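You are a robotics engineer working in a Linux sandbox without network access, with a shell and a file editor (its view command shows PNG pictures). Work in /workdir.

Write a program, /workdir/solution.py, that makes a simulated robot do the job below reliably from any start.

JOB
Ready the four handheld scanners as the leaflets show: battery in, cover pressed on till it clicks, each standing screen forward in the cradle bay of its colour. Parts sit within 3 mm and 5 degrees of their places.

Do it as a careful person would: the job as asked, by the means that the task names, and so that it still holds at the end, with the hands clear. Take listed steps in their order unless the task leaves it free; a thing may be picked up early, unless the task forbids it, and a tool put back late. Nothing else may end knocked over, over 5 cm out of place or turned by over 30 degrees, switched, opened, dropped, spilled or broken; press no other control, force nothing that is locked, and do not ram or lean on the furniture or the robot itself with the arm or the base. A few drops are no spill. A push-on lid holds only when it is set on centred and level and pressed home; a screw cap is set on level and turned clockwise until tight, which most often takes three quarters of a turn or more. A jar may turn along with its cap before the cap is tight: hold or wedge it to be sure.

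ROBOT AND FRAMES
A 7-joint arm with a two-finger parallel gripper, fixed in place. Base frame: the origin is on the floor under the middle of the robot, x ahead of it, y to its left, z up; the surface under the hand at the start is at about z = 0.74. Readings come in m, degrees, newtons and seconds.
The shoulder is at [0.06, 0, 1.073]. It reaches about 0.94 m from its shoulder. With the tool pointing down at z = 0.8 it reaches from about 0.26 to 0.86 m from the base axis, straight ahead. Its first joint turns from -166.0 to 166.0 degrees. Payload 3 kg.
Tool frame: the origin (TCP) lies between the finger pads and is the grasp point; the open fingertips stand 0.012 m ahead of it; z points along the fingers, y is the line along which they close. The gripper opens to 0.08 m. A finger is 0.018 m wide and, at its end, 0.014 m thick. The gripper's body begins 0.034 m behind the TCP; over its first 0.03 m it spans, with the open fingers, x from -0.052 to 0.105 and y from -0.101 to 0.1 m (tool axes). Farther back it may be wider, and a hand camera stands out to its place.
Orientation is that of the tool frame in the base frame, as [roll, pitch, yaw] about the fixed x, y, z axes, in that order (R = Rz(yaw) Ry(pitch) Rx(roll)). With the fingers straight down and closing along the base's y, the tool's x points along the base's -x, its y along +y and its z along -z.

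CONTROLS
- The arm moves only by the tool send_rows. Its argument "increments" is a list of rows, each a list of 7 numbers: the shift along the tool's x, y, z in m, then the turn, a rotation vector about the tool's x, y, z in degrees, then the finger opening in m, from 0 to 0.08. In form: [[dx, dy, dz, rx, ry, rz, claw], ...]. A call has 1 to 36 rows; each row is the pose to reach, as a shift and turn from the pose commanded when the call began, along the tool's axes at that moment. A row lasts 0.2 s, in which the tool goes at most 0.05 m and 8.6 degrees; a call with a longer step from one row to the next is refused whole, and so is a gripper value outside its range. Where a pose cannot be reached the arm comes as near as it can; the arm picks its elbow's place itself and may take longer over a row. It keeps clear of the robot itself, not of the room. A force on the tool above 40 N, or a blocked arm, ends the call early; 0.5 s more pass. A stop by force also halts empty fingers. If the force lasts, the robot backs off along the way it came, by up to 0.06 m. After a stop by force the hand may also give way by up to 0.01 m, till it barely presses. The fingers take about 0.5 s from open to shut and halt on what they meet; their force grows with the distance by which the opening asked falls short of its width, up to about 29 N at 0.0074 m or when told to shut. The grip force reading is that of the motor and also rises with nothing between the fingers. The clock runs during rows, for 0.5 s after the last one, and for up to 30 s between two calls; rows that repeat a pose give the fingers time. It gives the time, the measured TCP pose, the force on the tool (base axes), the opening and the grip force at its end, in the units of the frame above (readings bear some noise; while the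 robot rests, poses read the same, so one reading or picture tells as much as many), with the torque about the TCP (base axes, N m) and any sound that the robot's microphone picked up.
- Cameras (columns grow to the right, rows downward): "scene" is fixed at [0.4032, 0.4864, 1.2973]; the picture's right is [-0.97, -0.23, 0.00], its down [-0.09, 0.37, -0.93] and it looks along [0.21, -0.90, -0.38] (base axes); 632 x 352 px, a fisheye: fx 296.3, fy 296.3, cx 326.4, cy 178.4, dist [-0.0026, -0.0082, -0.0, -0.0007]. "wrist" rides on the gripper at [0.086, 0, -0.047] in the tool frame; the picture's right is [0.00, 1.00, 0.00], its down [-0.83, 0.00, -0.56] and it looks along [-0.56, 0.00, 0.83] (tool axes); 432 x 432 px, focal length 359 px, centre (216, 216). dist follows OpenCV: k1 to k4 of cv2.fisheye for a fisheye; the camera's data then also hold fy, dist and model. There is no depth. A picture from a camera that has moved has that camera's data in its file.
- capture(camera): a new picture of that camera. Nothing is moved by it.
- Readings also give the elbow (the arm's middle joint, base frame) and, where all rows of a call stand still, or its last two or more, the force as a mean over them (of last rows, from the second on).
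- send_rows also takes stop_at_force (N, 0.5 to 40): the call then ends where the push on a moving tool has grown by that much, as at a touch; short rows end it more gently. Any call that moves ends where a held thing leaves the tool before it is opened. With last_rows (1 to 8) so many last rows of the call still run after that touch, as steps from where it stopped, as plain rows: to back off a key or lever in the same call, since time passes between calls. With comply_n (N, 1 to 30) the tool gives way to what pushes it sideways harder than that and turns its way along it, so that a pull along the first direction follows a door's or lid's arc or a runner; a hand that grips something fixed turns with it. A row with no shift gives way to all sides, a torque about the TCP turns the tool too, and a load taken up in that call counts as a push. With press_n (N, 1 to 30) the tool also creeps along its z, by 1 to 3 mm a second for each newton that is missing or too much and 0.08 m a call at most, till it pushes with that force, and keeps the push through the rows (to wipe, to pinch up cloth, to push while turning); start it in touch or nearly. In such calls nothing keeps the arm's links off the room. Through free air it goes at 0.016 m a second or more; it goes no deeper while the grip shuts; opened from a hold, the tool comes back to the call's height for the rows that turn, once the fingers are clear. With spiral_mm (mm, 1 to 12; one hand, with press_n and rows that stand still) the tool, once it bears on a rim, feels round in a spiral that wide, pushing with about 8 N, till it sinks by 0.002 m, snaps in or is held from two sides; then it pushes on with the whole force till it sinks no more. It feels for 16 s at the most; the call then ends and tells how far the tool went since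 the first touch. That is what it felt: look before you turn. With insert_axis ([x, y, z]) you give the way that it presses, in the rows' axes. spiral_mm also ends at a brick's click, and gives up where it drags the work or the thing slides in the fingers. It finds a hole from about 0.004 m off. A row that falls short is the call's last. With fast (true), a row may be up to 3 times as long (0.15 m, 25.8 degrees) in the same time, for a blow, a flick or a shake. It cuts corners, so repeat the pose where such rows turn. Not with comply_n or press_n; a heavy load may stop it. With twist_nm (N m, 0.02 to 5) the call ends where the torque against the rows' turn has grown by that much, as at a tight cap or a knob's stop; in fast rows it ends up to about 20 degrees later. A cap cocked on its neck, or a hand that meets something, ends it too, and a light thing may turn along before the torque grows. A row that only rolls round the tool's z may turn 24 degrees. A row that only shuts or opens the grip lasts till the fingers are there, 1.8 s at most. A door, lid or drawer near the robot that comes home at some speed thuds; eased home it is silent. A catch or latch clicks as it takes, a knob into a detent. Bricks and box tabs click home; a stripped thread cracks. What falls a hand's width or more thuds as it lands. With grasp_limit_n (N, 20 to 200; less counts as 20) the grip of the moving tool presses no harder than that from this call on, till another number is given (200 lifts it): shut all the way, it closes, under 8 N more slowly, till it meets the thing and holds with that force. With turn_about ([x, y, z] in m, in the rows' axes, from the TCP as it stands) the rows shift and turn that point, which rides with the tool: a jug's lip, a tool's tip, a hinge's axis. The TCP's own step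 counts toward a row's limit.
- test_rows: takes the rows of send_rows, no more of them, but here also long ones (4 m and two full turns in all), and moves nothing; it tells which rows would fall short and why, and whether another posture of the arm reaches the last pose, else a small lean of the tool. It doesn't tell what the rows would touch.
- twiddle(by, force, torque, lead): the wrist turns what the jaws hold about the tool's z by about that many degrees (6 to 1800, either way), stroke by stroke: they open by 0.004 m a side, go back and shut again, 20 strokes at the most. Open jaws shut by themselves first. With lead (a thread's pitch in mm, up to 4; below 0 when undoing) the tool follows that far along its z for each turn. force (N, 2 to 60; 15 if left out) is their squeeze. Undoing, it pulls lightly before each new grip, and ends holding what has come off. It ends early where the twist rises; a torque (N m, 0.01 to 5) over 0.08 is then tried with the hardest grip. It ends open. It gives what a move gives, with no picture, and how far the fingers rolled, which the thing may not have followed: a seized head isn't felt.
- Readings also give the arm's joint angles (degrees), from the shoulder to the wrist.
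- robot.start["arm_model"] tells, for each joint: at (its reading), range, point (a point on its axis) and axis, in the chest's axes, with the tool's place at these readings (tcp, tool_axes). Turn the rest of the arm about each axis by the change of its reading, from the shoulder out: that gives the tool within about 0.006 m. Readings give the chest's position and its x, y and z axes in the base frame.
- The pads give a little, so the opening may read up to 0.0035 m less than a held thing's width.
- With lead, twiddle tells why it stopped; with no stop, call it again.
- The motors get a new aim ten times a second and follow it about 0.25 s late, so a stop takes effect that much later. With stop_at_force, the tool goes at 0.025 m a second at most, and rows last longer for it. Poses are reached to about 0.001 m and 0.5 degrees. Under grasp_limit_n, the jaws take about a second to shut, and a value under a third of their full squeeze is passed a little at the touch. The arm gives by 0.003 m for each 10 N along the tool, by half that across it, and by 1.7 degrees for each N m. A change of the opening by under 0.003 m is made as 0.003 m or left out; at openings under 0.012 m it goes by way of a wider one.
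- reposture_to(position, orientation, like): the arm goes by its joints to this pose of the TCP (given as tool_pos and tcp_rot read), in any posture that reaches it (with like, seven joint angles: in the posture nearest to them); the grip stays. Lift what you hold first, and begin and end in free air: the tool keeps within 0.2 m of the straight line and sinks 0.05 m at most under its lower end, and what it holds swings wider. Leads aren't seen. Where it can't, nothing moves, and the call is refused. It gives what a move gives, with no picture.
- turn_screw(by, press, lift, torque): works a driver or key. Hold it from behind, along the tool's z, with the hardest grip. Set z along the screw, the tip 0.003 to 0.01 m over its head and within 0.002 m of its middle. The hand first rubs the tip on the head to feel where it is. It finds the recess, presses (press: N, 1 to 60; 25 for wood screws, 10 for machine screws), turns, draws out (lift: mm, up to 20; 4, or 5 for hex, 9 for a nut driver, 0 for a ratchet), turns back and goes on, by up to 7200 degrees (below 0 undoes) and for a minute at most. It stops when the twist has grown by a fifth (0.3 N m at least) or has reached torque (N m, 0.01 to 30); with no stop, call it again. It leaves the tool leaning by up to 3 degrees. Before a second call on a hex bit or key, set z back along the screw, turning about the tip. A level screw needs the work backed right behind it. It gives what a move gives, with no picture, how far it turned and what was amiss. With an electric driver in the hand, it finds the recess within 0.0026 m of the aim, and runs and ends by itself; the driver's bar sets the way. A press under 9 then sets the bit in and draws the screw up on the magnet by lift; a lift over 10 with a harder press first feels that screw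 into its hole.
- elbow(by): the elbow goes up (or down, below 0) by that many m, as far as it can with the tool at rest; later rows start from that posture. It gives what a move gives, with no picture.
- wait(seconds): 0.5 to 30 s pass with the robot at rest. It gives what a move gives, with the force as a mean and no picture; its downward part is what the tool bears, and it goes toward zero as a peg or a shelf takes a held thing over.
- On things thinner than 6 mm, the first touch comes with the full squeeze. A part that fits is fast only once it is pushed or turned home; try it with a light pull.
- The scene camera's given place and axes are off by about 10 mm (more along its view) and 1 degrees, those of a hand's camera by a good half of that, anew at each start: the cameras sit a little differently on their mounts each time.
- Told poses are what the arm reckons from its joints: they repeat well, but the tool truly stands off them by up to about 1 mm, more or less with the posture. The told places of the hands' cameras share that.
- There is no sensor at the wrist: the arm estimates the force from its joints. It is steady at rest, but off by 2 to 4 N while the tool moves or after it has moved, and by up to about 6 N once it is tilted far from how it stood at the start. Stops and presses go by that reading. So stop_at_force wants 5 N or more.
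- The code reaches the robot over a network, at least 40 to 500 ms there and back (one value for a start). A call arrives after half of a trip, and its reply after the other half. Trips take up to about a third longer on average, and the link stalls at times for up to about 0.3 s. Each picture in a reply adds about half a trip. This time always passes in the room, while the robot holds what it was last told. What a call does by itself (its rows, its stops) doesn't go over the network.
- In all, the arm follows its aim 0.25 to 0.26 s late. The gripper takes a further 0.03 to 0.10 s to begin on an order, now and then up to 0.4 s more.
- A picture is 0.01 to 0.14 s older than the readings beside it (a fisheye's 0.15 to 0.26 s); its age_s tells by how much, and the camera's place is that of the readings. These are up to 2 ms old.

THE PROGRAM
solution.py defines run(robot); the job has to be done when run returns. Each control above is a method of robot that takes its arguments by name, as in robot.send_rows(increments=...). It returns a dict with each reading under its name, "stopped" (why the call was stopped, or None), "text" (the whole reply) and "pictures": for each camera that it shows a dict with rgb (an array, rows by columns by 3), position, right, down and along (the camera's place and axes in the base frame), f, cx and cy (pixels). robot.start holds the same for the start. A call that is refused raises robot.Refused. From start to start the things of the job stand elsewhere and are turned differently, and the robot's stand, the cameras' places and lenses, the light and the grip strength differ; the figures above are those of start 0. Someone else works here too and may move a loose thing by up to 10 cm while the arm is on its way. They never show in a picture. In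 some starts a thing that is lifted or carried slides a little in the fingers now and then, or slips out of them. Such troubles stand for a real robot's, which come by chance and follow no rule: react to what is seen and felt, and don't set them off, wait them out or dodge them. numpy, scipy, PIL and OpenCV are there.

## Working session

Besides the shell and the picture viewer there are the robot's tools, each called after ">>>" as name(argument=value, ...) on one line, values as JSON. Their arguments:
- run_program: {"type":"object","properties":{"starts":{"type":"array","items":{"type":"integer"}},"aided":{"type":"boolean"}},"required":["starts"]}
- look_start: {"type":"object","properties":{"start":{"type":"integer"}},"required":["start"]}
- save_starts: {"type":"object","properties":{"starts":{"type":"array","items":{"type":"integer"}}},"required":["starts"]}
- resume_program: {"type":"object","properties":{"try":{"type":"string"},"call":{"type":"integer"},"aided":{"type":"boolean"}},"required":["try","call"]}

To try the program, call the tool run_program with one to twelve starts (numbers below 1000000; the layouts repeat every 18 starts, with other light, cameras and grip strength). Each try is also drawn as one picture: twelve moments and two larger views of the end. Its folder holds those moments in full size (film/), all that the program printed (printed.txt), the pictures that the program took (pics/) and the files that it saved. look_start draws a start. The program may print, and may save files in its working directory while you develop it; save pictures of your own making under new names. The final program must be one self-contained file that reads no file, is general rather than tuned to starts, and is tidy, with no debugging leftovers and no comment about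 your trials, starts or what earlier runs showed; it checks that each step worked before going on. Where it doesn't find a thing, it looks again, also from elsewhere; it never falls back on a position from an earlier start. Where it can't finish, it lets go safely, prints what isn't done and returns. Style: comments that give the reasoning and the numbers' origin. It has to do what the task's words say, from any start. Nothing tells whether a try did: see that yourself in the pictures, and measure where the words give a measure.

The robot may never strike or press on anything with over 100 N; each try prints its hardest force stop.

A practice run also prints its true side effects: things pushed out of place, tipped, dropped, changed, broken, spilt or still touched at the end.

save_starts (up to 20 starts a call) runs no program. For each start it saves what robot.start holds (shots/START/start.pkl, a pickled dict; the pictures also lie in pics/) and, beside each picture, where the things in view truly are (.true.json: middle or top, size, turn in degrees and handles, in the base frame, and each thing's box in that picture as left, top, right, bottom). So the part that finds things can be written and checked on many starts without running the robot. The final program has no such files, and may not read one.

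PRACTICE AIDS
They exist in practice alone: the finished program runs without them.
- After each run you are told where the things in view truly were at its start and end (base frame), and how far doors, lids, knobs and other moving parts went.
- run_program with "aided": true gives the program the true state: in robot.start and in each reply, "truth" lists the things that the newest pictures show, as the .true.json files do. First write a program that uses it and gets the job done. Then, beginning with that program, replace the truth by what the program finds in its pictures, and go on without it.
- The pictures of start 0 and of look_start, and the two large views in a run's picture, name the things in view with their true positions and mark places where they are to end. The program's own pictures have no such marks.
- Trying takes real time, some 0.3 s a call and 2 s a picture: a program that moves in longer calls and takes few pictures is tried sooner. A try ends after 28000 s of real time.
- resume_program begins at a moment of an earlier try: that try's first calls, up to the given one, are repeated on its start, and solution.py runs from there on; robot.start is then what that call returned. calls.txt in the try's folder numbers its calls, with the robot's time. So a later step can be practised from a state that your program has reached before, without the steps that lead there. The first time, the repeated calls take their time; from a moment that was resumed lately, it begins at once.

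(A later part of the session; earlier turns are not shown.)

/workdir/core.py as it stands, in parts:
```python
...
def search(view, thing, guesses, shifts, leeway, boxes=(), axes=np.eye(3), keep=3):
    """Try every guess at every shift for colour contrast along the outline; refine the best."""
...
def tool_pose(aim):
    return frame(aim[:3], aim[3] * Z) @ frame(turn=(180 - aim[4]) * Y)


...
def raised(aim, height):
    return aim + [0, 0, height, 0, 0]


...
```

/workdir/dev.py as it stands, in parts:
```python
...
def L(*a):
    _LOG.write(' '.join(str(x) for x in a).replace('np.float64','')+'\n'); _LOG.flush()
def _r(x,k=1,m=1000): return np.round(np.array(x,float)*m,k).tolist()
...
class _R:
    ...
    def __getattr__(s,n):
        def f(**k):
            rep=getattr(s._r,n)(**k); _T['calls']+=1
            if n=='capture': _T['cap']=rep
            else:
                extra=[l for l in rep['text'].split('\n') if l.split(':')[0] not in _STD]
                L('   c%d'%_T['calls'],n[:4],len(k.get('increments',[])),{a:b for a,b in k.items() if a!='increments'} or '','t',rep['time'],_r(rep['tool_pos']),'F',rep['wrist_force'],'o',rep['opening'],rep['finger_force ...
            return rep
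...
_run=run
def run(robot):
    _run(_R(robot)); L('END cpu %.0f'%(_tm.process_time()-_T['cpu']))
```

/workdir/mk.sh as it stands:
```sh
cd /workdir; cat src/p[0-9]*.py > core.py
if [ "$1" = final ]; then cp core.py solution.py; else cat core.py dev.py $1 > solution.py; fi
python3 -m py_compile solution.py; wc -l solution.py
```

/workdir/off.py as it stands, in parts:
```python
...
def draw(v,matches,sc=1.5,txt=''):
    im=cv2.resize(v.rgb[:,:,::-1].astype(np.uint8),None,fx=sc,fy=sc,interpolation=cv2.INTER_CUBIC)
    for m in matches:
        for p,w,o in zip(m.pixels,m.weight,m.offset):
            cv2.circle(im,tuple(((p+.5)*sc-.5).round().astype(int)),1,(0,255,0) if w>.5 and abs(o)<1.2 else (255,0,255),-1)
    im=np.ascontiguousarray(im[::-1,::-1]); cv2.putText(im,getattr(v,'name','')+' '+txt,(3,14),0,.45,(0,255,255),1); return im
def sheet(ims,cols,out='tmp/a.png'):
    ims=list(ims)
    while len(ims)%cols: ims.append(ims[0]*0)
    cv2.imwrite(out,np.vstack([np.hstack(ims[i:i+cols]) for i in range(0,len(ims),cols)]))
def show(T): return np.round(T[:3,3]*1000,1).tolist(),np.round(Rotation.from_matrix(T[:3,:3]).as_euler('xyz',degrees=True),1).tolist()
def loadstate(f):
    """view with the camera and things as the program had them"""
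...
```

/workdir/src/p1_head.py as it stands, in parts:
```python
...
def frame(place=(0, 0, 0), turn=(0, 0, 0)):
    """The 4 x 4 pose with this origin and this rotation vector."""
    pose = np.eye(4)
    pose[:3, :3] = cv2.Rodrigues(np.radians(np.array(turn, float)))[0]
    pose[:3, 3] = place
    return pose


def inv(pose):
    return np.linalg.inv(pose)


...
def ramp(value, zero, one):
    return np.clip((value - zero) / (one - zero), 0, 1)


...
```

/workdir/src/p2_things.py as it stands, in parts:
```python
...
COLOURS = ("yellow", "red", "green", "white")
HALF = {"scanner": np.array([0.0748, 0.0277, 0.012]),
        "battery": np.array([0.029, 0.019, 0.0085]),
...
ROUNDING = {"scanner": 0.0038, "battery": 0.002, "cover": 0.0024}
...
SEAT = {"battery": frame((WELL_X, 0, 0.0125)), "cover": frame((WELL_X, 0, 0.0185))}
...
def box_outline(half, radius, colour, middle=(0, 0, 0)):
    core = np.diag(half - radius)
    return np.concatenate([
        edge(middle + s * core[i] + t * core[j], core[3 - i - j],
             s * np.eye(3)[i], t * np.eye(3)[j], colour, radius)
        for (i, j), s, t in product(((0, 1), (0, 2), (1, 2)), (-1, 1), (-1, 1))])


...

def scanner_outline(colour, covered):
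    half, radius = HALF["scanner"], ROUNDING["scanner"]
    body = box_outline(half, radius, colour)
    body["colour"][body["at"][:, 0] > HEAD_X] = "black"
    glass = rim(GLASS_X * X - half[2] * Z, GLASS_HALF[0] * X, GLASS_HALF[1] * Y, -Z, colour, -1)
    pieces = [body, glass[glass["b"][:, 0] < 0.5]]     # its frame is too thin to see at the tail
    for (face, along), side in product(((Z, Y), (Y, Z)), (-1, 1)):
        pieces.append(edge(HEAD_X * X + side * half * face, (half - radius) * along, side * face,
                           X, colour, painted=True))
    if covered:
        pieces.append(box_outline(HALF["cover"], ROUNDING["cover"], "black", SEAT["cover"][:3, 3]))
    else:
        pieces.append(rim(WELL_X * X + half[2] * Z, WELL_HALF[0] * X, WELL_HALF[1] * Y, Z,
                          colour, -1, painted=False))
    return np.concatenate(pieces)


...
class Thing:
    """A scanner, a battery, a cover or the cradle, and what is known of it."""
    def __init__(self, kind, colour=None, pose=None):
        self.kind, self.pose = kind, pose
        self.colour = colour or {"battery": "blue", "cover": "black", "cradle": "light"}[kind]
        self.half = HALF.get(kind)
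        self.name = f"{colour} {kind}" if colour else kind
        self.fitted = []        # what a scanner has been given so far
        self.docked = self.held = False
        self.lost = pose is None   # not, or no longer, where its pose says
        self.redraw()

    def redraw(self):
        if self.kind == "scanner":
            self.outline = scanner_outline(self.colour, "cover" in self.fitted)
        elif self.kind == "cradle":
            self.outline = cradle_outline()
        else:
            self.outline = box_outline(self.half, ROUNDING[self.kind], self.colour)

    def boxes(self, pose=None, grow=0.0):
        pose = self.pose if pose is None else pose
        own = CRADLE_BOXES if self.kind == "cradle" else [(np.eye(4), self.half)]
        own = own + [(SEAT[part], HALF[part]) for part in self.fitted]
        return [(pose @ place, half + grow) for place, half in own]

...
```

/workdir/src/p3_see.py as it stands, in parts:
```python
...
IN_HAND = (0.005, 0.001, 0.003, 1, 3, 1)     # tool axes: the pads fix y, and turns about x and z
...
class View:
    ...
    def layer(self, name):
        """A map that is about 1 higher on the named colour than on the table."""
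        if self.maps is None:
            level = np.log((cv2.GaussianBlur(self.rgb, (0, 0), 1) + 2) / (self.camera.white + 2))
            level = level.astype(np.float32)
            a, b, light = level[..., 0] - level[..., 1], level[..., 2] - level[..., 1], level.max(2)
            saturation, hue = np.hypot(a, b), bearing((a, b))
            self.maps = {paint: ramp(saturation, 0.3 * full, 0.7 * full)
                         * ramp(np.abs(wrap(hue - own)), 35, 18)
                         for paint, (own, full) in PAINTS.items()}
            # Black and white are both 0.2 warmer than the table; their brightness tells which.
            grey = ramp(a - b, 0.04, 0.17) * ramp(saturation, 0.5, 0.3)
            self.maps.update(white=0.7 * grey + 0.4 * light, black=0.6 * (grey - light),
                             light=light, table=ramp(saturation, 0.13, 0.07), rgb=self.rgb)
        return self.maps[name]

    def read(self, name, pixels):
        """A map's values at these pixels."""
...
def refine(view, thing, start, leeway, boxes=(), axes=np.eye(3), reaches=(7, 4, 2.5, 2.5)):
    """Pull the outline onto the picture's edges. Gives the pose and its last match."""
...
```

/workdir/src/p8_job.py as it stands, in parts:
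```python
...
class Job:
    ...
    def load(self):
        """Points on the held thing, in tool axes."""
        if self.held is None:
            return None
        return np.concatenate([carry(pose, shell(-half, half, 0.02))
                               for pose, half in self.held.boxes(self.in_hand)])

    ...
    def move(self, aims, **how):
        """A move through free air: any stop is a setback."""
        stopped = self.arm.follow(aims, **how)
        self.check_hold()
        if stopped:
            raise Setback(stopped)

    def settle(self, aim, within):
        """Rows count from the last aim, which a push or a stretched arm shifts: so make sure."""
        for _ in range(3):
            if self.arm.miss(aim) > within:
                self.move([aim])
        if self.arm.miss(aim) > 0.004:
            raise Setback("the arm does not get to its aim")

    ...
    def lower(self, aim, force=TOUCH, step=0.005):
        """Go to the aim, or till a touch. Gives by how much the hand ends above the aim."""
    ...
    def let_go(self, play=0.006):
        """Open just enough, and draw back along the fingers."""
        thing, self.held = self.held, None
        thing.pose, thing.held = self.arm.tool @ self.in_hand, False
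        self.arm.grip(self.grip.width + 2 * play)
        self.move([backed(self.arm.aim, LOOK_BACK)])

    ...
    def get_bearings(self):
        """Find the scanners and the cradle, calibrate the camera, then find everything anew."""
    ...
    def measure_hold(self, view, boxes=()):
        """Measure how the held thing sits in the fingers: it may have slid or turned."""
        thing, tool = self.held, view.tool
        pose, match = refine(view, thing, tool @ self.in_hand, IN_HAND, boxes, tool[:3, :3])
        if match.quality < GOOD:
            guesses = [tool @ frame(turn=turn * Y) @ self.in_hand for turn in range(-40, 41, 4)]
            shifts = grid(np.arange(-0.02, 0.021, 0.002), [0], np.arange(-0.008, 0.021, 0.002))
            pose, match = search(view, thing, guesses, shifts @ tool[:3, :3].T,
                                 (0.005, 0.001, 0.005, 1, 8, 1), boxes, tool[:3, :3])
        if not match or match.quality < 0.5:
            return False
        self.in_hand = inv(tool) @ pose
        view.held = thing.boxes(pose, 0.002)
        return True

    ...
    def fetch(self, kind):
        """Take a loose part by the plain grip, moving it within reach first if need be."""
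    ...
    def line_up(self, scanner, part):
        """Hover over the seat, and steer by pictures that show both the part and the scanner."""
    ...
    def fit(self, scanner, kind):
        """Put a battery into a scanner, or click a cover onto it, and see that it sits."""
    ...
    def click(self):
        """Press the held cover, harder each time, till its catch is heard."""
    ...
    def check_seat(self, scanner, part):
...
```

View /workdir/tmp/a.png

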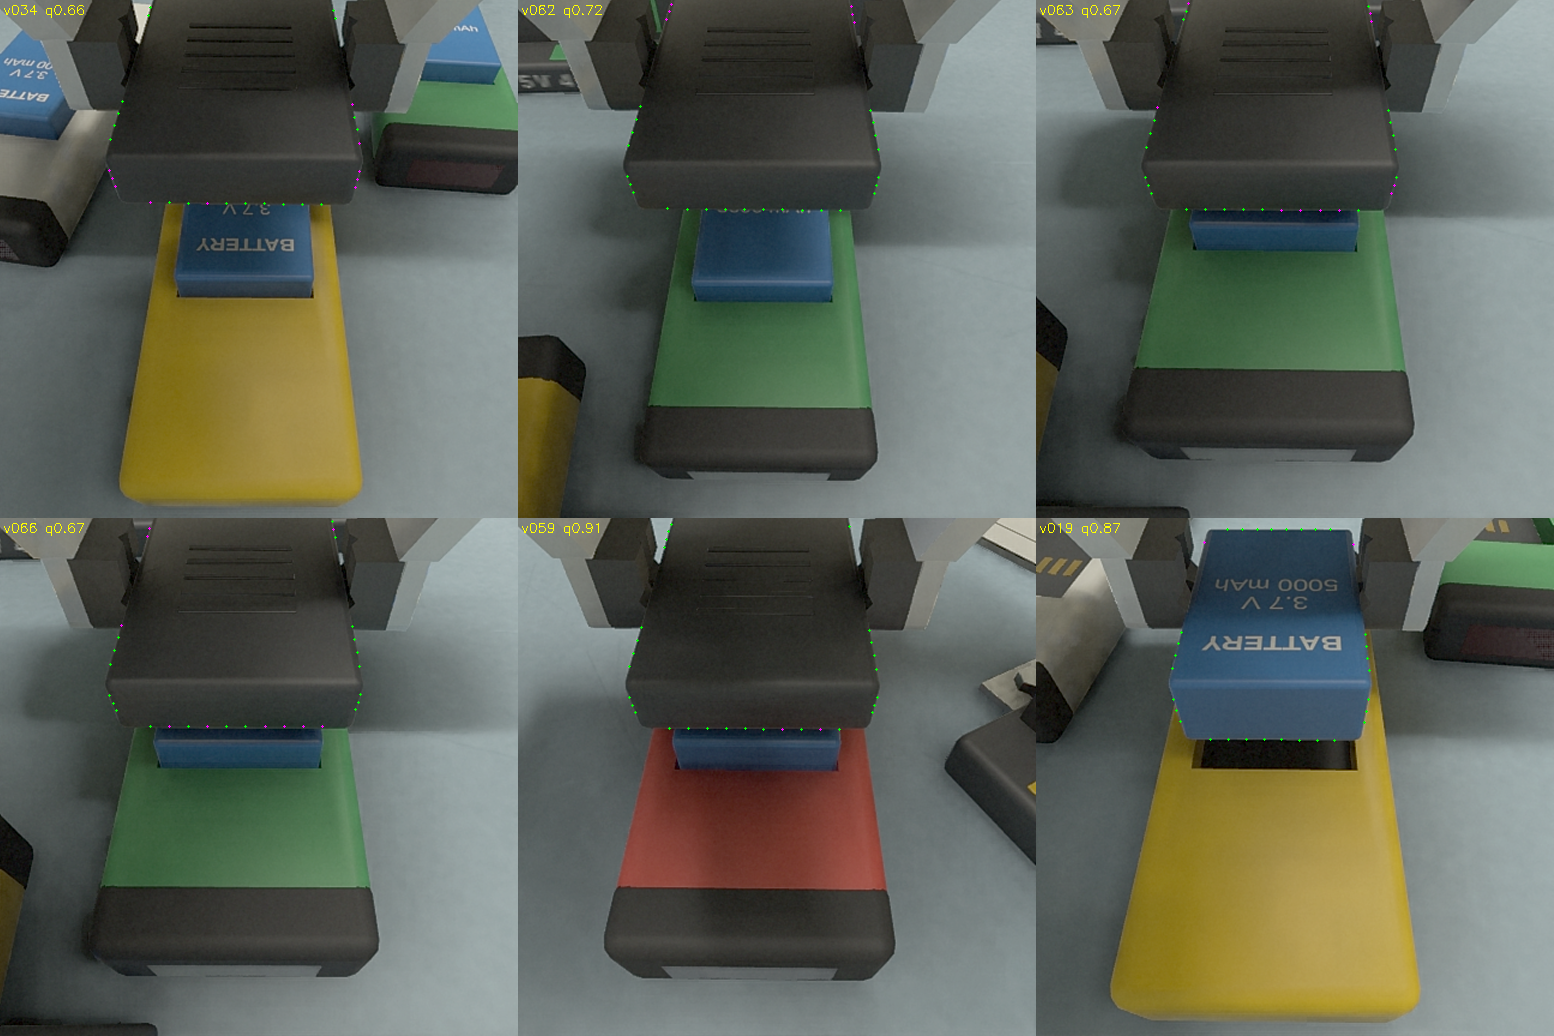

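```bash
cd /workdir; python3 - <<'EOF'
import re
def sub(f,a,b):
    s=open(f).read(); assert s.count(a)==1,(f,a,s.count(a)); open(f,'w').write(s.replace(a,b))
sub('src/p3_see.py','''            self.maps.update(white=0.7 * grey + 0.4 * light, black=0.6 * (grey - light),
''','''            black = 0.6 * (grey - light - ramp(saturation, 0.3, 0.7))
            self.maps.update(white=0.7 * grey + 0.4 * light, black=black,
''')
sub('src/p2_things.py','''def scanner_outline(colour, covered):''','''def scanner_outline(colour, fitted):''')
sub('src/p2_things.py','''    if covered:
        pieces.append(box_outline(HALF["cover"], ROUNDING["cover"], "black", SEAT["cover"][:3, 3]))
''','''    if fitted:
        top = fitted[-1]
        pieces.append(box_outline(HALF[top], ROUNDING[top], PAINT_OF[top], SEAT[top][:3, 3]))
''')
sub('src/p2_things.py','''colour or {"battery": "blue", "cover": "black", "cradle": "light"}[kind]''','''colour or PAINT_OF[kind]''')
sub('src/p2_things.py','''HALF = {"scanner"''','''PAINT_OF = {"battery": "blue", "cover": "black", "cradle": "light"}
HALF = {"scanner"''')
sub('src/p2_things.py','''"cover" in self.fitted)''','''self.fitted)''')
EOF
cat > t6.py <<'EOF'
from off import *
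import glob
ims=[]
for f in sorted(glob.glob('runs/011_start0/v*.pkl'))[16:]:
    v,b=loadstate(f); s=v.name
    if v.heldname=='cover':
        t=Thing(v.heldname)
        ih=frame((0,0,0.008 if t.kind=='cover' else .013),(180,0,0))
        p,m=refine(v,t,v.tool@ih,IN_HAND,(),v.tool[:3,:3]); print(s,'held q%.2f'%m.quality,show(inv(v.tool)@p)); v.held=t.boxes(p,.002)
    for t in b.scanners:
        if t.docked or t.name==v.heldname: continue
        p,m=refine(v,t,t.pose,(.02,.02,.001,0,0,20),b.boxes([t])+list(v.held))
        if m.seen>.45 and m.quality<.85: print(s,t.name,t.fitted,'q%.2f seen %.2f'%(m.quality,m.seen)); ims.append(draw(v,[m],1))
sheet(ims[:12],4)
EOF
python3 t6.py
```

```text
v018 yellow scanner [] q0.54 seen 0.94
v019 yellow scanner [] q0.58 seen 0.78
v022 red scanner [] q0.57 seen 0.92
v023 red scanner [] q0.70 seen 0.78
v026 green scanner [] q0.57 seen 0.91
v027 green scanner [] q0.64 seen 0.78
v030 white scanner [] q0.62 seen 0.93
v031 white scanner [] q0.73 seen 0.77
v034 held q0.67 ([-0.9, 0.2, 7.5], [179.7, 0.3, 0.0])
v038 yellow scanner ['battery'] q0.59 seen 0.45
v039 yellow scanner ['battery'] q0.81 seen 1.00
v040 yellow scanner ['battery'] q0.67 seen 0.86
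v045 yellow scanner ['battery'] q0.57 seen 1.00
v045 red scanner ['battery'] q0.85 seen 1.00
v046 yellow scanner ['battery'] q0.78 seen 1.00
v053 yellow scanner ['battery'] q0.77 seen 0.53
v058 held q1.00 ([-0.6, -0.5, 8.7], [-179.4, 0.1, -0.2])
v058 red scanner ['battery'] q0.79 seen 0.48
v059 held q1.00 ([-0.5, -0.6, 8.7], [-179.9, -0.1, -0.1])
v060 red scanner ['battery'] q0.68 seen 1.00
v062 held q0.73 ([0.6, 0.3, 7.8], [179.9, 0.1, 0.2])
v062 green scanner ['battery'] q0.80 seen 0.50
v063 held q0.81 ([0.6, 0.3, 8.0], [-180.0, -0.2, -0.1])
v064 held q0.87 ([0.3, 0.3, 7.1], [179.9, -2.3, -0.4])
v065 held q0.84 ([0.3, 0.3, 7.9], [-179.7, -0.3, -0.0])
v066 held q0.77 ([0.3, 0.4, 7.8], [-180.0, -0.8, -0.1])
v067 held q1.00 ([0.3, 0.5, 7.8], [179.9, 0.1, -0.1])
v068 yellow scanner ['battery'] q0.85 seen 1.00
v071 yellow scanner ['battery'] q0.73 seen 0.73
v072 yellow scanner ['battery'] q0.81 seen 1.00
v073 yellow scanner ['battery'] q0.58 seen 0.45
v079 yellow scanner ['battery'] q0.79 seen 1.00
v080 yellow scanner ['battery'] q0.60 seen 1.00
v086 yellow scanner ['battery'] q0.82 seen 0.53
v091 held q0.72 ([-0.4, 0.5, 7.1], [179.7, -0.6, -0.0])
v091 green scanner ['battery'] q0.80 seen 0.50
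v092 held q0.83 ([-0.5, -0.0, 7.4], [179.9, -0.5, -0.0])
v093 green scanner ['battery'] q0.64 seen 0.94
v096 yellow scanner ['battery'] q0.72 seen 0.85
v097 yellow scanner ['battery'] q0.81 seen 1.00
v097 green scanner ['battery'] q0.71 seen 0.89
v098 yellow scanner ['battery'] q0.59 seen 0.46
v103 green scanner ['battery'] q0.66 seen 1.00
v104 yellow scanner ['battery'] q0.79 seen 1.00
v104 green scanner ['battery'] q0.74 seen 1.00
v105 yellow scanner ['battery'] q0.60 seen 1.00
v111 yellow scanner ['battery'] q0.80 seen 0.53
v111 green scanner ['battery'] q0.67 seen 1.00
v112 green scanner ['battery'] q0.82 seen 0.45
v116 held q0.00 ([0.0, -0.0, 8.0], [180.0, 0.0, 0.0])
v118 held q0.88 ([0.6, 0.4, 8.2], [-179.9, -0.1, 0.1])
v119 held q0.92 ([0.5, 0.3, 8.1], [179.8, -0.3, 0.1])
v120 white scanner ['battery'] q0.72 seen 1.00
```

```bash
cd /workdir; cat > x1.py <<'EOF'

def work(s):
    s.get_bearings(); sc=s.bench.scanners
    def trial(scanner,part,offs,press=False):
        for dx,dy,dyaw in offs:
            aim=s.line_up(scanner,part); R=tool_pose(aim)[:3,:3]
            a=aim+[*(R@np.array([dx,dy,0])/1000),dyaw,0]
            s.move([raised(a,0.015)]); s.settle(raised(a,0.015),0.0004)
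            p0=scanner.pose.copy()
            h=s.lower(raised(a,-0.002),step=0.003)-0.002
            got=R.T@(s.arm.aim[:3]-aim[:3])
            L('TRIAL',part.kind,(dx,dy,dyaw),'high',_r(h),'at',_r(got[:2]),'F',s.arm.reply['wrist_force'],'M',s.arm.reply['moment'])
            if press:
                ok=s.click(); L('TRIAL click',ok,_r(s.arm.aim[2]-aim[2]))
                if ok: return
            s.move([raised(s.arm.aim,0.025)],step=0.01)
    def done(scanner,part):
        s.move([raised(s.arm.aim,0.004)]) if part.kind=='cover' else None
        s.let_go(); s.bench.parts.remove(part); s.check_seat(scanner,part)
    part=s.fetch('battery')
    trial(sc[0],part,[(1,0,0),(1.6,0,0),(2.2,0,0),(3,0,0),(-1.3,0,0),(-2,0,0),(0,1,0),(0,1.6,0),(0,2.2,0),(0,-3,0),(0,0,2),(0,0,4),(1.3,1.3,0)])
    aim=s.line_up(sc[0],part); s.lower(raised(aim,-0.002),step=0.003); done(sc[0],part)
    s.fit(sc[2],'battery'); s.fit(sc[3],'battery')
    part=s.fetch('cover')
    trial(sc[0],part,[(1,0,0),(2,0,0),(3,0,0),(-2,0,0),(0,1,0),(0,2,0),(0,3,0),(0,0,3),(0,0,6)])
    trial(sc[0],part,[(4,0,0),(3,0,0),(2,0,0),(1,0,0),(0,0,0)],True); done(sc[0],part)
    part=s.fetch('cover')
    trial(sc[2],part,[(0,3,0),(0,2,0),(0,1,0),(0,0,0)],True); done(sc[2],part)
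Job.work=work
EOF
python3 - <<'EOF'
def sub(f,a,b):
    s=open(f).read(); assert s.count(a)==1,(f,a,s.count(a)); open(f,'w').write(s.replace(a,b))
sub('/workdir/src/p8_job.py','''            pose, match = search(view, thing, guesses, shifts @ tool[:3, :3].T,
                                 (0.005, 0.001, 0.005, 1, 8, 1), boxes, tool[:3, :3])
        if not match or match.quality < 0.5:
''','''            other, rival = search(view, thing, guesses, shifts @ tool[:3, :3].T,
                                  (0.005, 0.001, 0.005, 1, 8, 1), boxes, tool[:3, :3])
            if rival and rival.quality > match.quality + 0.15:
                pose, match = other, rival
        if match.quality < 0.5:
''')
sub('/workdir/dev.py','''            rep=getattr(s._r,n)(**k); _T['calls']+=1
''','''            rep=getattr(s._r,n)(**k); _T['calls']+=1
            if n!='capture': _T.setdefault('all',[]).append((n,k,{a:b for a,b in rep.items() if a not in('pictures','truth')}))
''')
sub('/workdir/dev.py','''    _run(_R(robot)); L(''','''    try: _run(_R(robot))
    finally: _pk.dump(_T.get('all'),open('calls.pkl','wb'))
    L(''')
EOF
sh mk.sh x1.py
```

```text
1598 solution.py
```

>>> run_program(starts=[0], aided=true)

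```text
start 0: the program ran to its end; ended at 133 s after 92 calls; force stops 0; side effects: hh battery2 is still touched; picture: runs/012_start0/film.png
truly, at the start (base frame, m): yellow handheld scanner middle [0.513, 0.062, 0.752], turned -88.0 degrees; blue battery middle [0.507, 0.487, 0.748], turned -6.0 degrees; red handheld scanner middle [0.691, 0.319, 0.752], turned 150.0 degrees; blue battery middle [0.664, 0.45, 0.748], turned 92.0 degrees; green handheld scanner middle [0.628, -0.019, 0.752], turned 87.0 degrees; blue battery middle [0.47, 0.343, 0.748], turned 150.0 degrees; white handheld scanner middle [0.586, 0.15, 0.752], turned 84.0 degrees; blue battery middle [0.574, 0.396, 0.748], turned 175.0 degrees; black battery cover middle [0.429, -0.211, 0.746], turned 28.0 degrees; black battery cover middle [0.609, -0.221, 0.746], turned -104.0 degrees; black battery cover middle [0.557, -0.125, 0.746], turned -132.0 degrees; black battery cover middle [0.767, -0.279, 0.746], turned -38.0 degrees
truly, at the end (base frame, m): yellow handheld scanner middle [0.511, 0.062, 0.752], turned -88.0 degrees; blue battery middle [0.507, 0.487, 0.748], turned -6.0 degrees; red handheld scanner middle [0.691, 0.319, 0.752], turned 150.0 degrees; blue battery middle [0.664, 0.45, 0.748], turned 92.0 degrees; green handheld scanner middle [0.628, -0.019, 0.752], turned 87.0 degrees; blue battery middle [0.515, 0.063, 0.781], turned 93.0 degrees; white handheld scanner middle [0.586, 0.15, 0.752], turned 84.0 degrees; blue battery middle [0.574, 0.396, 0.748], turned 175.0 degrees; black battery cover middle [0.767, -0.279, 0.746], turned -38.0 degrees
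Stopped: the yellow scanner is no longer where it was.
Not done: the yellow scanner (no battery, no cover, not in its bay).
Not done: the red scanner (no battery, no cover, not in its bay).
Not done: the green scanner (no battery, no cover, not in its bay).
Not done: the white scanner (no battery, no cover, not in its bay).
```

```bash
cd /workdir; grep -E 'TRIAL|measure_scanner|SETB|-> measure_hold' runs/012_start0/log.txt | cut -c1-170; tail -22 runs/012_start0/log.txt | cut -c1-200
```

```text
  -> measure_hold (True, ([-0.0, 0.6, 13.2], [179.8, 0.4, -179.9]), ([0.0, 0.6, -0.2], [-0.2, -0.4, -0.1]))
    fit measure_scanner yellow scanner q 1.00 seen 0.41 d ([-0.6, -0.1, 0.3], [0.0, 0.0, 0.0]) ('T', 'yellow ha', [0.8, 0.9, 1.6], -88.0, 0)
  -> measure_hold (True, ([0.3, 0.5, 13.3], [179.8, 0.4, -179.8]), ([-0.3, 0.5, -0.3], [-0.2, -0.4, -0.2]))
    fit measure_scanner yellow scanner q 0.86 seen 0.49 d ([-0.2, 0.1, -0.1], [0.0, 0.0, -0.1]) ('T', 'yellow ha', [0.6, 0.9, 1.5], -88.0, 0)
TRIAL battery (1, 0, 0) high -0.5 at [0.8, -0.5] F [-0.7, 1.5, 0.5] M [-0.13, -0.06, 0.0]
  -> measure_hold (True, ([0.3, 0.4, 13.0], [179.8, 0.4, -179.9]), ([-0.3, 0.4, -0.0], [-0.2, -0.4, -0.1]))
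    fit measure_scanner yellow scanner q 1.00 seen 0.50 d ([-0.4, -0.1, 0.3], [0.0, 0.0, -0.0]) ('T', 'yellow ha', [1.2, 0.9, 1.7], -88.0, 0)
  -> measure_hold (True, ([0.3, 0.4, 13.0], [179.8, 0.4, -179.7]), ([-0.3, 0.4, -0.0], [-0.2, -0.4, -0.3]))
    fit measure_scanner yellow scanner q 0.84 seen 0.49 d ([-0.1, -0.1, -0.3], [0.0, 0.0, -0.0]) ('T', 'yellow ha', [1.1, 0.8, 1.5], -88.0, 0)
TRIAL battery (1.6, 0, 0) high -0.1 at [1.5, -0.1] F [-1.8, 2.9, 1.3] M [-0.31, -0.17, 0.02]
  -> measure_hold (True, ([0.3, 0.6, 13.1], [179.8, 0.5, -179.8]), ([-0.3, 0.6, -0.1], [-0.2, -0.5, -0.2]))
    fit measure_scanner yellow scanner q 1.00 seen 0.52 d ([-1.3, 0.1, 0.2], [0.0, 0.0, -0.0]) ('T', 'yellow ha', [0.9, 0.9, 1.7], -88.0, 0)
  -> measure_hold (True, ([0.4, 0.7, 13.1], [179.8, 0.4, -179.7]), ([-0.4, 0.7, -0.1], [-0.2, -0.4, -0.3]))
    fit measure_scanner yellow scanner q 0.86 seen 0.48 d ([-0.1, 0.2, -0.1], [0.0, 0.0, 0.0]) ('T', 'yellow ha', [0.7, 1.0, 1.6], -88.0, 0)
TRIAL battery (2.2, 0, 0) high 7.3 at [2.0, 0.4] F [-0.9, 1.6, 0.1] M [-0.16, -0.12, 0.01]
  -> measure_hold (True, ([0.6, 0.8, 13.0], [179.9, -3.0, -179.7]), ([-0.6, 0.8, 0.0], [-0.1, 3.0, -0.3]))
    fit measure_scanner yellow scanner q 0.98 seen 0.52 d ([-0.0, 0.0, 0.1], [0.0, 0.0, 0.1]) ('T', 'yellow ha', [0.7, 1.0, 1.7], -88.0, 0)
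  -> measure_hold (True, ([0.2, 0.6, 13.1], [180.0, -2.9, -180.0]), ([-0.2, 0.6, -0.1], [-0.0, 2.9, -0.0]))
    fit measure_scanner yellow scanner q 0.65 seen 0.49 d ([0.8, -0.2, -0.3], [0.0, 0.0, -0.1]) ('T', 'yellow ha', [1.5, 0.9, 1.4], -88.0, 0)
!! SETBACK the yellow scanner is no longer where it was
   c84 send 2  t 124.4 [513.1, 61.8, 787.7] F [-0.3, 2.6, 0.2] o 0.0372 28.7 q [25, 21, -14, 144, 17, 17, -7] 
   c85 send 5 {'stop_at_force': 7} t 125.6 [513.3, 61.6, 784.9] F [-0.5, 1.8, 0.5] o 0.0372 29.3 q [25, 21, -14, 143, 18, 17, -7] ["stopped in row 3: the force on the tool changed by as much as was as
   c86 send 2  t 126.6 [514.0, 62.8, 786.5] F [-0.9, 1.6, 0.1] o 0.0372 29.2 q [25, 21, -14, 143, 17, 17, -7] 
  -> lower [0.3, 0.4, 9.3] [-0.09, 0.03]
TRIAL battery (2.2, 0, 0) high 7.3 at [2.0, 0.4] F [-0.9, 1.6, 0.1] M [-0.16, -0.12, 0.01]
   c87 send 4  t 128.1 [514.3, 62.6, 811.7] F [-1.0, 2.4, -1.3] o 0.0372 29.2 q [27, 17, -17, 144, 14, 21, -5] 
LINE_UP yellow scanner battery cpu 11
   c88 elbo 0 {'by': 0.3} t 129.0 [514.3, 62.4, 811.5] F [-1.0, 2.3, -1.4] o 0.0372 28.8 q [27, 17, -17, 144, 14, 20, -5] ['out of reach, approached as far as the arm can: row 1']
   c89 send 6  t 130.8 [515.2, 62.3, 819.5] F [-0.6, 3.6, 0.6] o 0.0372 29.2 q [27, 16, -18, 144, 13, 22, -4] 
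  LOOK v024 c90
MEASURE_HOLD cpu 11
    fit measure_hold battery q 0.78 seen 0.62 d ([-0.2, 0.1, 0.1], [0.1, 3.5, 0.1]) ('T', 'blue batt', [0.5, 1.0, 1.6], 92.0, 4)
  -> measure_hold (True, ([0.6, 0.8, 13.0], [179.9, -3.0, -179.7]), ([-0.6, 0.8, 0.0], [-0.1, 3.0, -0.3]))
    fit measure_scanner yellow scanner q 0.98 seen 0.52 d ([-0.0, 0.0, 0.1], [0.0, 0.0, 0.1]) ('T', 'yellow ha', [0.7, 1.0, 1.7], -88.0, 0)
   c91 send 3  t 132.3 [515.3, 62.5, 795.7] F [-0.9, 0.6, 0.1] o 0.0372 28.2 q [25, 20, -14, 145, 18, 13, -8] 
  LOOK v025 c92
MEASURE_HOLD cpu 11
    fit measure_hold battery q 0.78 seen 0.62 d ([0.4, -0.1, -0.1], [0.1, -0.1, 0.2]) ('T', 'blue batt', [0.8, 0.2, 1.6], 93.0, 0)
  -> measure_hold (True, ([0.2, 0.6, 13.1], [180.0, -2.9, -180.0]), ([-0.2, 0.6, -0.1], [-0.0, 2.9, -0.0]))
    fit measure_scanner yellow scanner q 0.65 seen 0.49 d ([0.8, -0.2, -0.3], [0.0, 0.0, -0.1]) ('T', 'yellow ha', [1.5, 0.9, 1.4], -88.0, 0)
!! SETBACK the yellow scanner is no longer where it was
END cpu 11
```

```bash
cd /workdir; cat > t6.py <<'EOF'
from off import *
ims=[]
for n in (23,24,25):
    v,b=loadstate('runs/012_start0/v%03d.pkl'%n); t=Thing(v.heldname)
    p,m=refine(v,t,v.tool@v.in_hand,IN_HAND,(),v.tool[:3,:3]); v.held=t.boxes(p,.002)
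    s=b.scanners[0]
    p2,m2=refine(v,s,s.pose,v.camera.lying,b.boxes([s])+v.held)
    v.rgb=255*(v.rgb/255)**.6
    ims.append(draw(v,[m,m2],1.4,'q%.2f %.2f'%(m.quality,m2.quality)))
sheet(ims,3)
EOF
python3 t6.py
```

```text
(no output)
```

View /workdir/tmp/a.png

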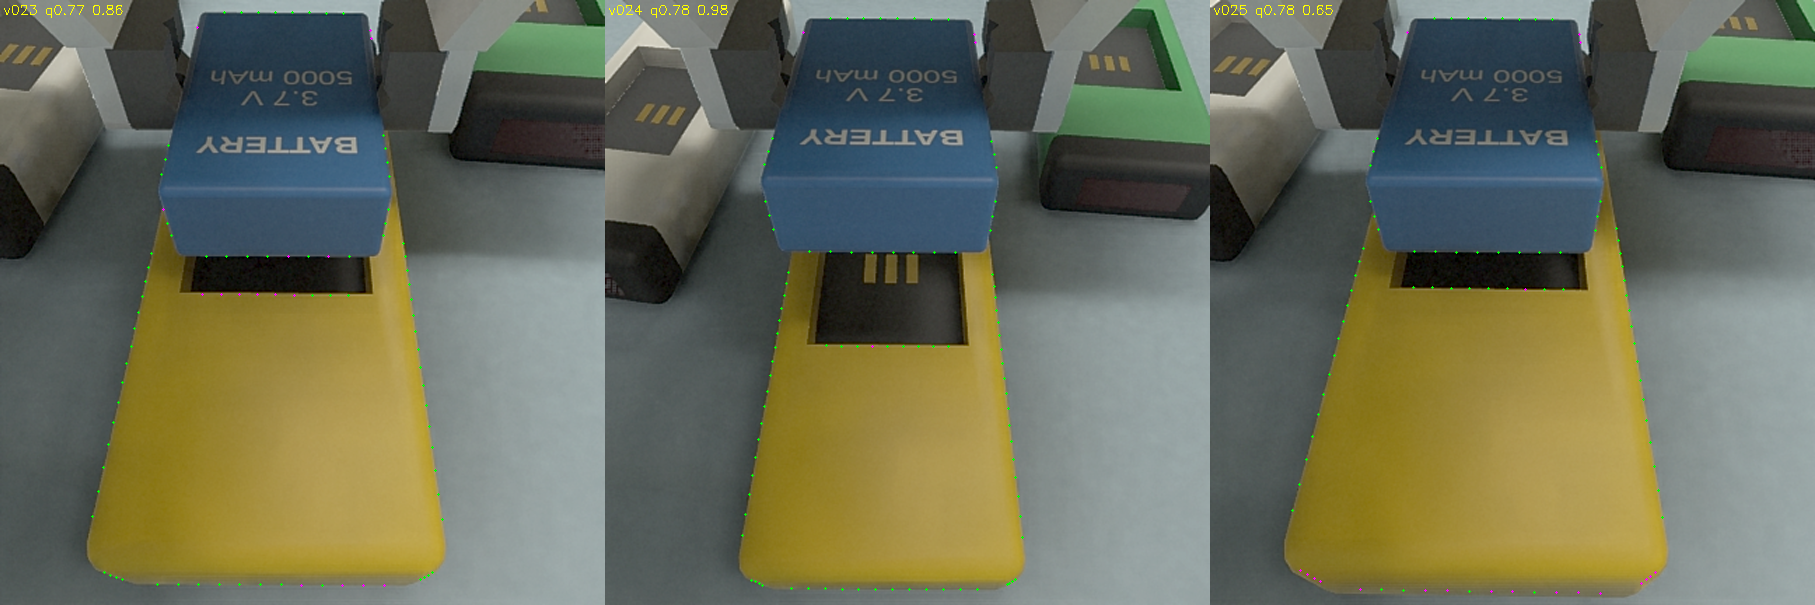

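```bash
cd /workdir; ls runs/002_start0 runs/003_start0 runs/010* | head -60; ls tmp | head -50; python3 -c "
import json;d=json.load(open('shots/0/pics/000_wrist.true.json')) if 0 else None
import glob;print(glob.glob('shots/0/**/*.json',recursive=True))"
```

```text
runs/003_start0:
calls.txt
film
film.png
pics
printed.txt
solution.py
v0.pkl
v1.pkl
v10.pkl
v11.pkl
v12.pkl
v2.pkl
v3.pkl
v4.pkl
v5.pkl
v6.pkl
v7.pkl
v8.pkl
v9.pkl

runs/010_start0:
calls.txt
film
film.png
pics
printed.txt
solution.py
a.png
b.png
bench0.pkl
bench1.pkl
bench10.pkl
bench11.pkl
bench12.pkl
bench13.pkl
bench14.pkl
bench15.pkl
bench16.pkl
bench17.pkl
bench2.pkl
bench3.pkl
bench4.pkl
bench5.pkl
bench6.pkl
bench7.pkl
bench8.pkl
bench9.pkl
c.png
cc10.png
cc5.png
cc7.png
cc9.png
g1.json
g2.json
g3.json
lay0.pkl
lay1.pkl
lay10.pkl
lay11.pkl
lay12.pkl
lay13.pkl
lay14.pkl
lay15.pkl
lay16.pkl
lay17.pkl
lay2.pkl
lay3.pkl
lay4.pkl
lay5.pkl
lay6.pkl
lay7.pkl
lay8.pkl
lay9.pkl
s0.png
s1.png
w0.png
w1.png
['shots/0/pics/000_wrist.true.json', 'shots/0/pics/000_wrist.json', 'shots/0/pics/000_scene.json', 'shots/0/pics/000_scene.true.json']ls: cannot access 'runs/002_start0': No such file or directory
```

```bash
cd /workdir; python3 - <<'EOF'
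from off import *
ims=[]
for n in range(13):
    d=pickle.load(open('runs/003_start0/v%d.pkl'%n,'rb')); im=d['pictures']['wrist']['rgb'][::-1,::-1,::-1].copy()
    im=cv2.resize(im,None,fx=.5,fy=.5,interpolation=cv2.INTER_AREA); cv2.putText(im,str(n),(3,14),0,.5,(0,255,255),1); ims.append(im)
sheet(ims,5)
EOF
head -c 900 shots/0/pics/000_wrist.true.json
```

```text
{"time_s": 0.0, "things": [{"name": "yellow handheld scanner", "centre": [0.513, 0.062, 0.752], "size": [0.056, 0.15, 0.024], "yaw": -88.0, "tilt": 0, "foot_top_z": [0.74, 0.764], "box": [238, 81, 302, 227]}, {"name": "blue battery", "centre": [0.507, 0.487, 0.748], "size": [0.038, 0.058, 0.017], "yaw": -6.0, "tilt": 0, "foot_top_z": [0.74, 0.757]}, {"name": "red handheld scanner", "centre": [0.691, 0.319, 0.752], "size": [0.056, 0.15, 0.024], "yaw": 150.0, "tilt": 0, "foot_top_z": [0.74, 0.764], "box": [392, 246, 432, 302]}, {"name": "blue battery", "centre": [0.664, 0.45, 0.748], "size": [0.038, 0.058, 0.017], "yaw": 92.0, "tilt": 0, "foot_top_z": [0.74, 0.757]}, {"name": "green handheld scanner", "centre": [0.628, -0.019, 0.752], "size": [0.056, 0.15, 0.024], "yaw": 87.0, "tilt": 0, "foot_top_z": [0.74, 0.764], "box": [164, 189, 217, 298]}, {"name": "blue battery", "centre": [0.47, 0.
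```

View /workdir/tmp/a.png

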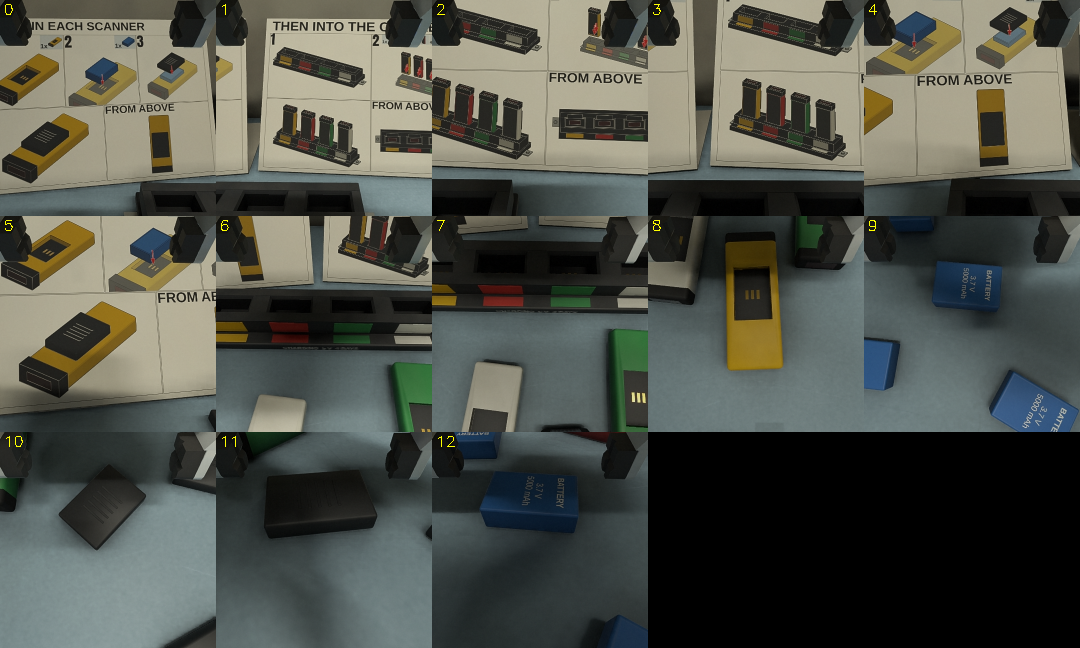

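```bash
cd /workdir; python3 - <<'EOF'
from off import *
ims=[]
for n,(x,y) in ((5,(60,170)),(4,(230,0)),(10,(90,40)),(11,(100,40))):
    d=pickle.load(open('runs/003_start0/v%d.pkl'%n,'rb')); im=d['pictures']['wrist']['rgb'][::-1,::-1,::-1].copy()
    im=(255*(im/255.)**.55).astype(np.uint8)[y:y+200,x:x+200]
    ims.append(cv2.resize(im,None,fx=2,fy=2,interpolation=cv2.INTER_CUBIC))
sheet(ims,4)
EOF
```

```text
(no output)
```

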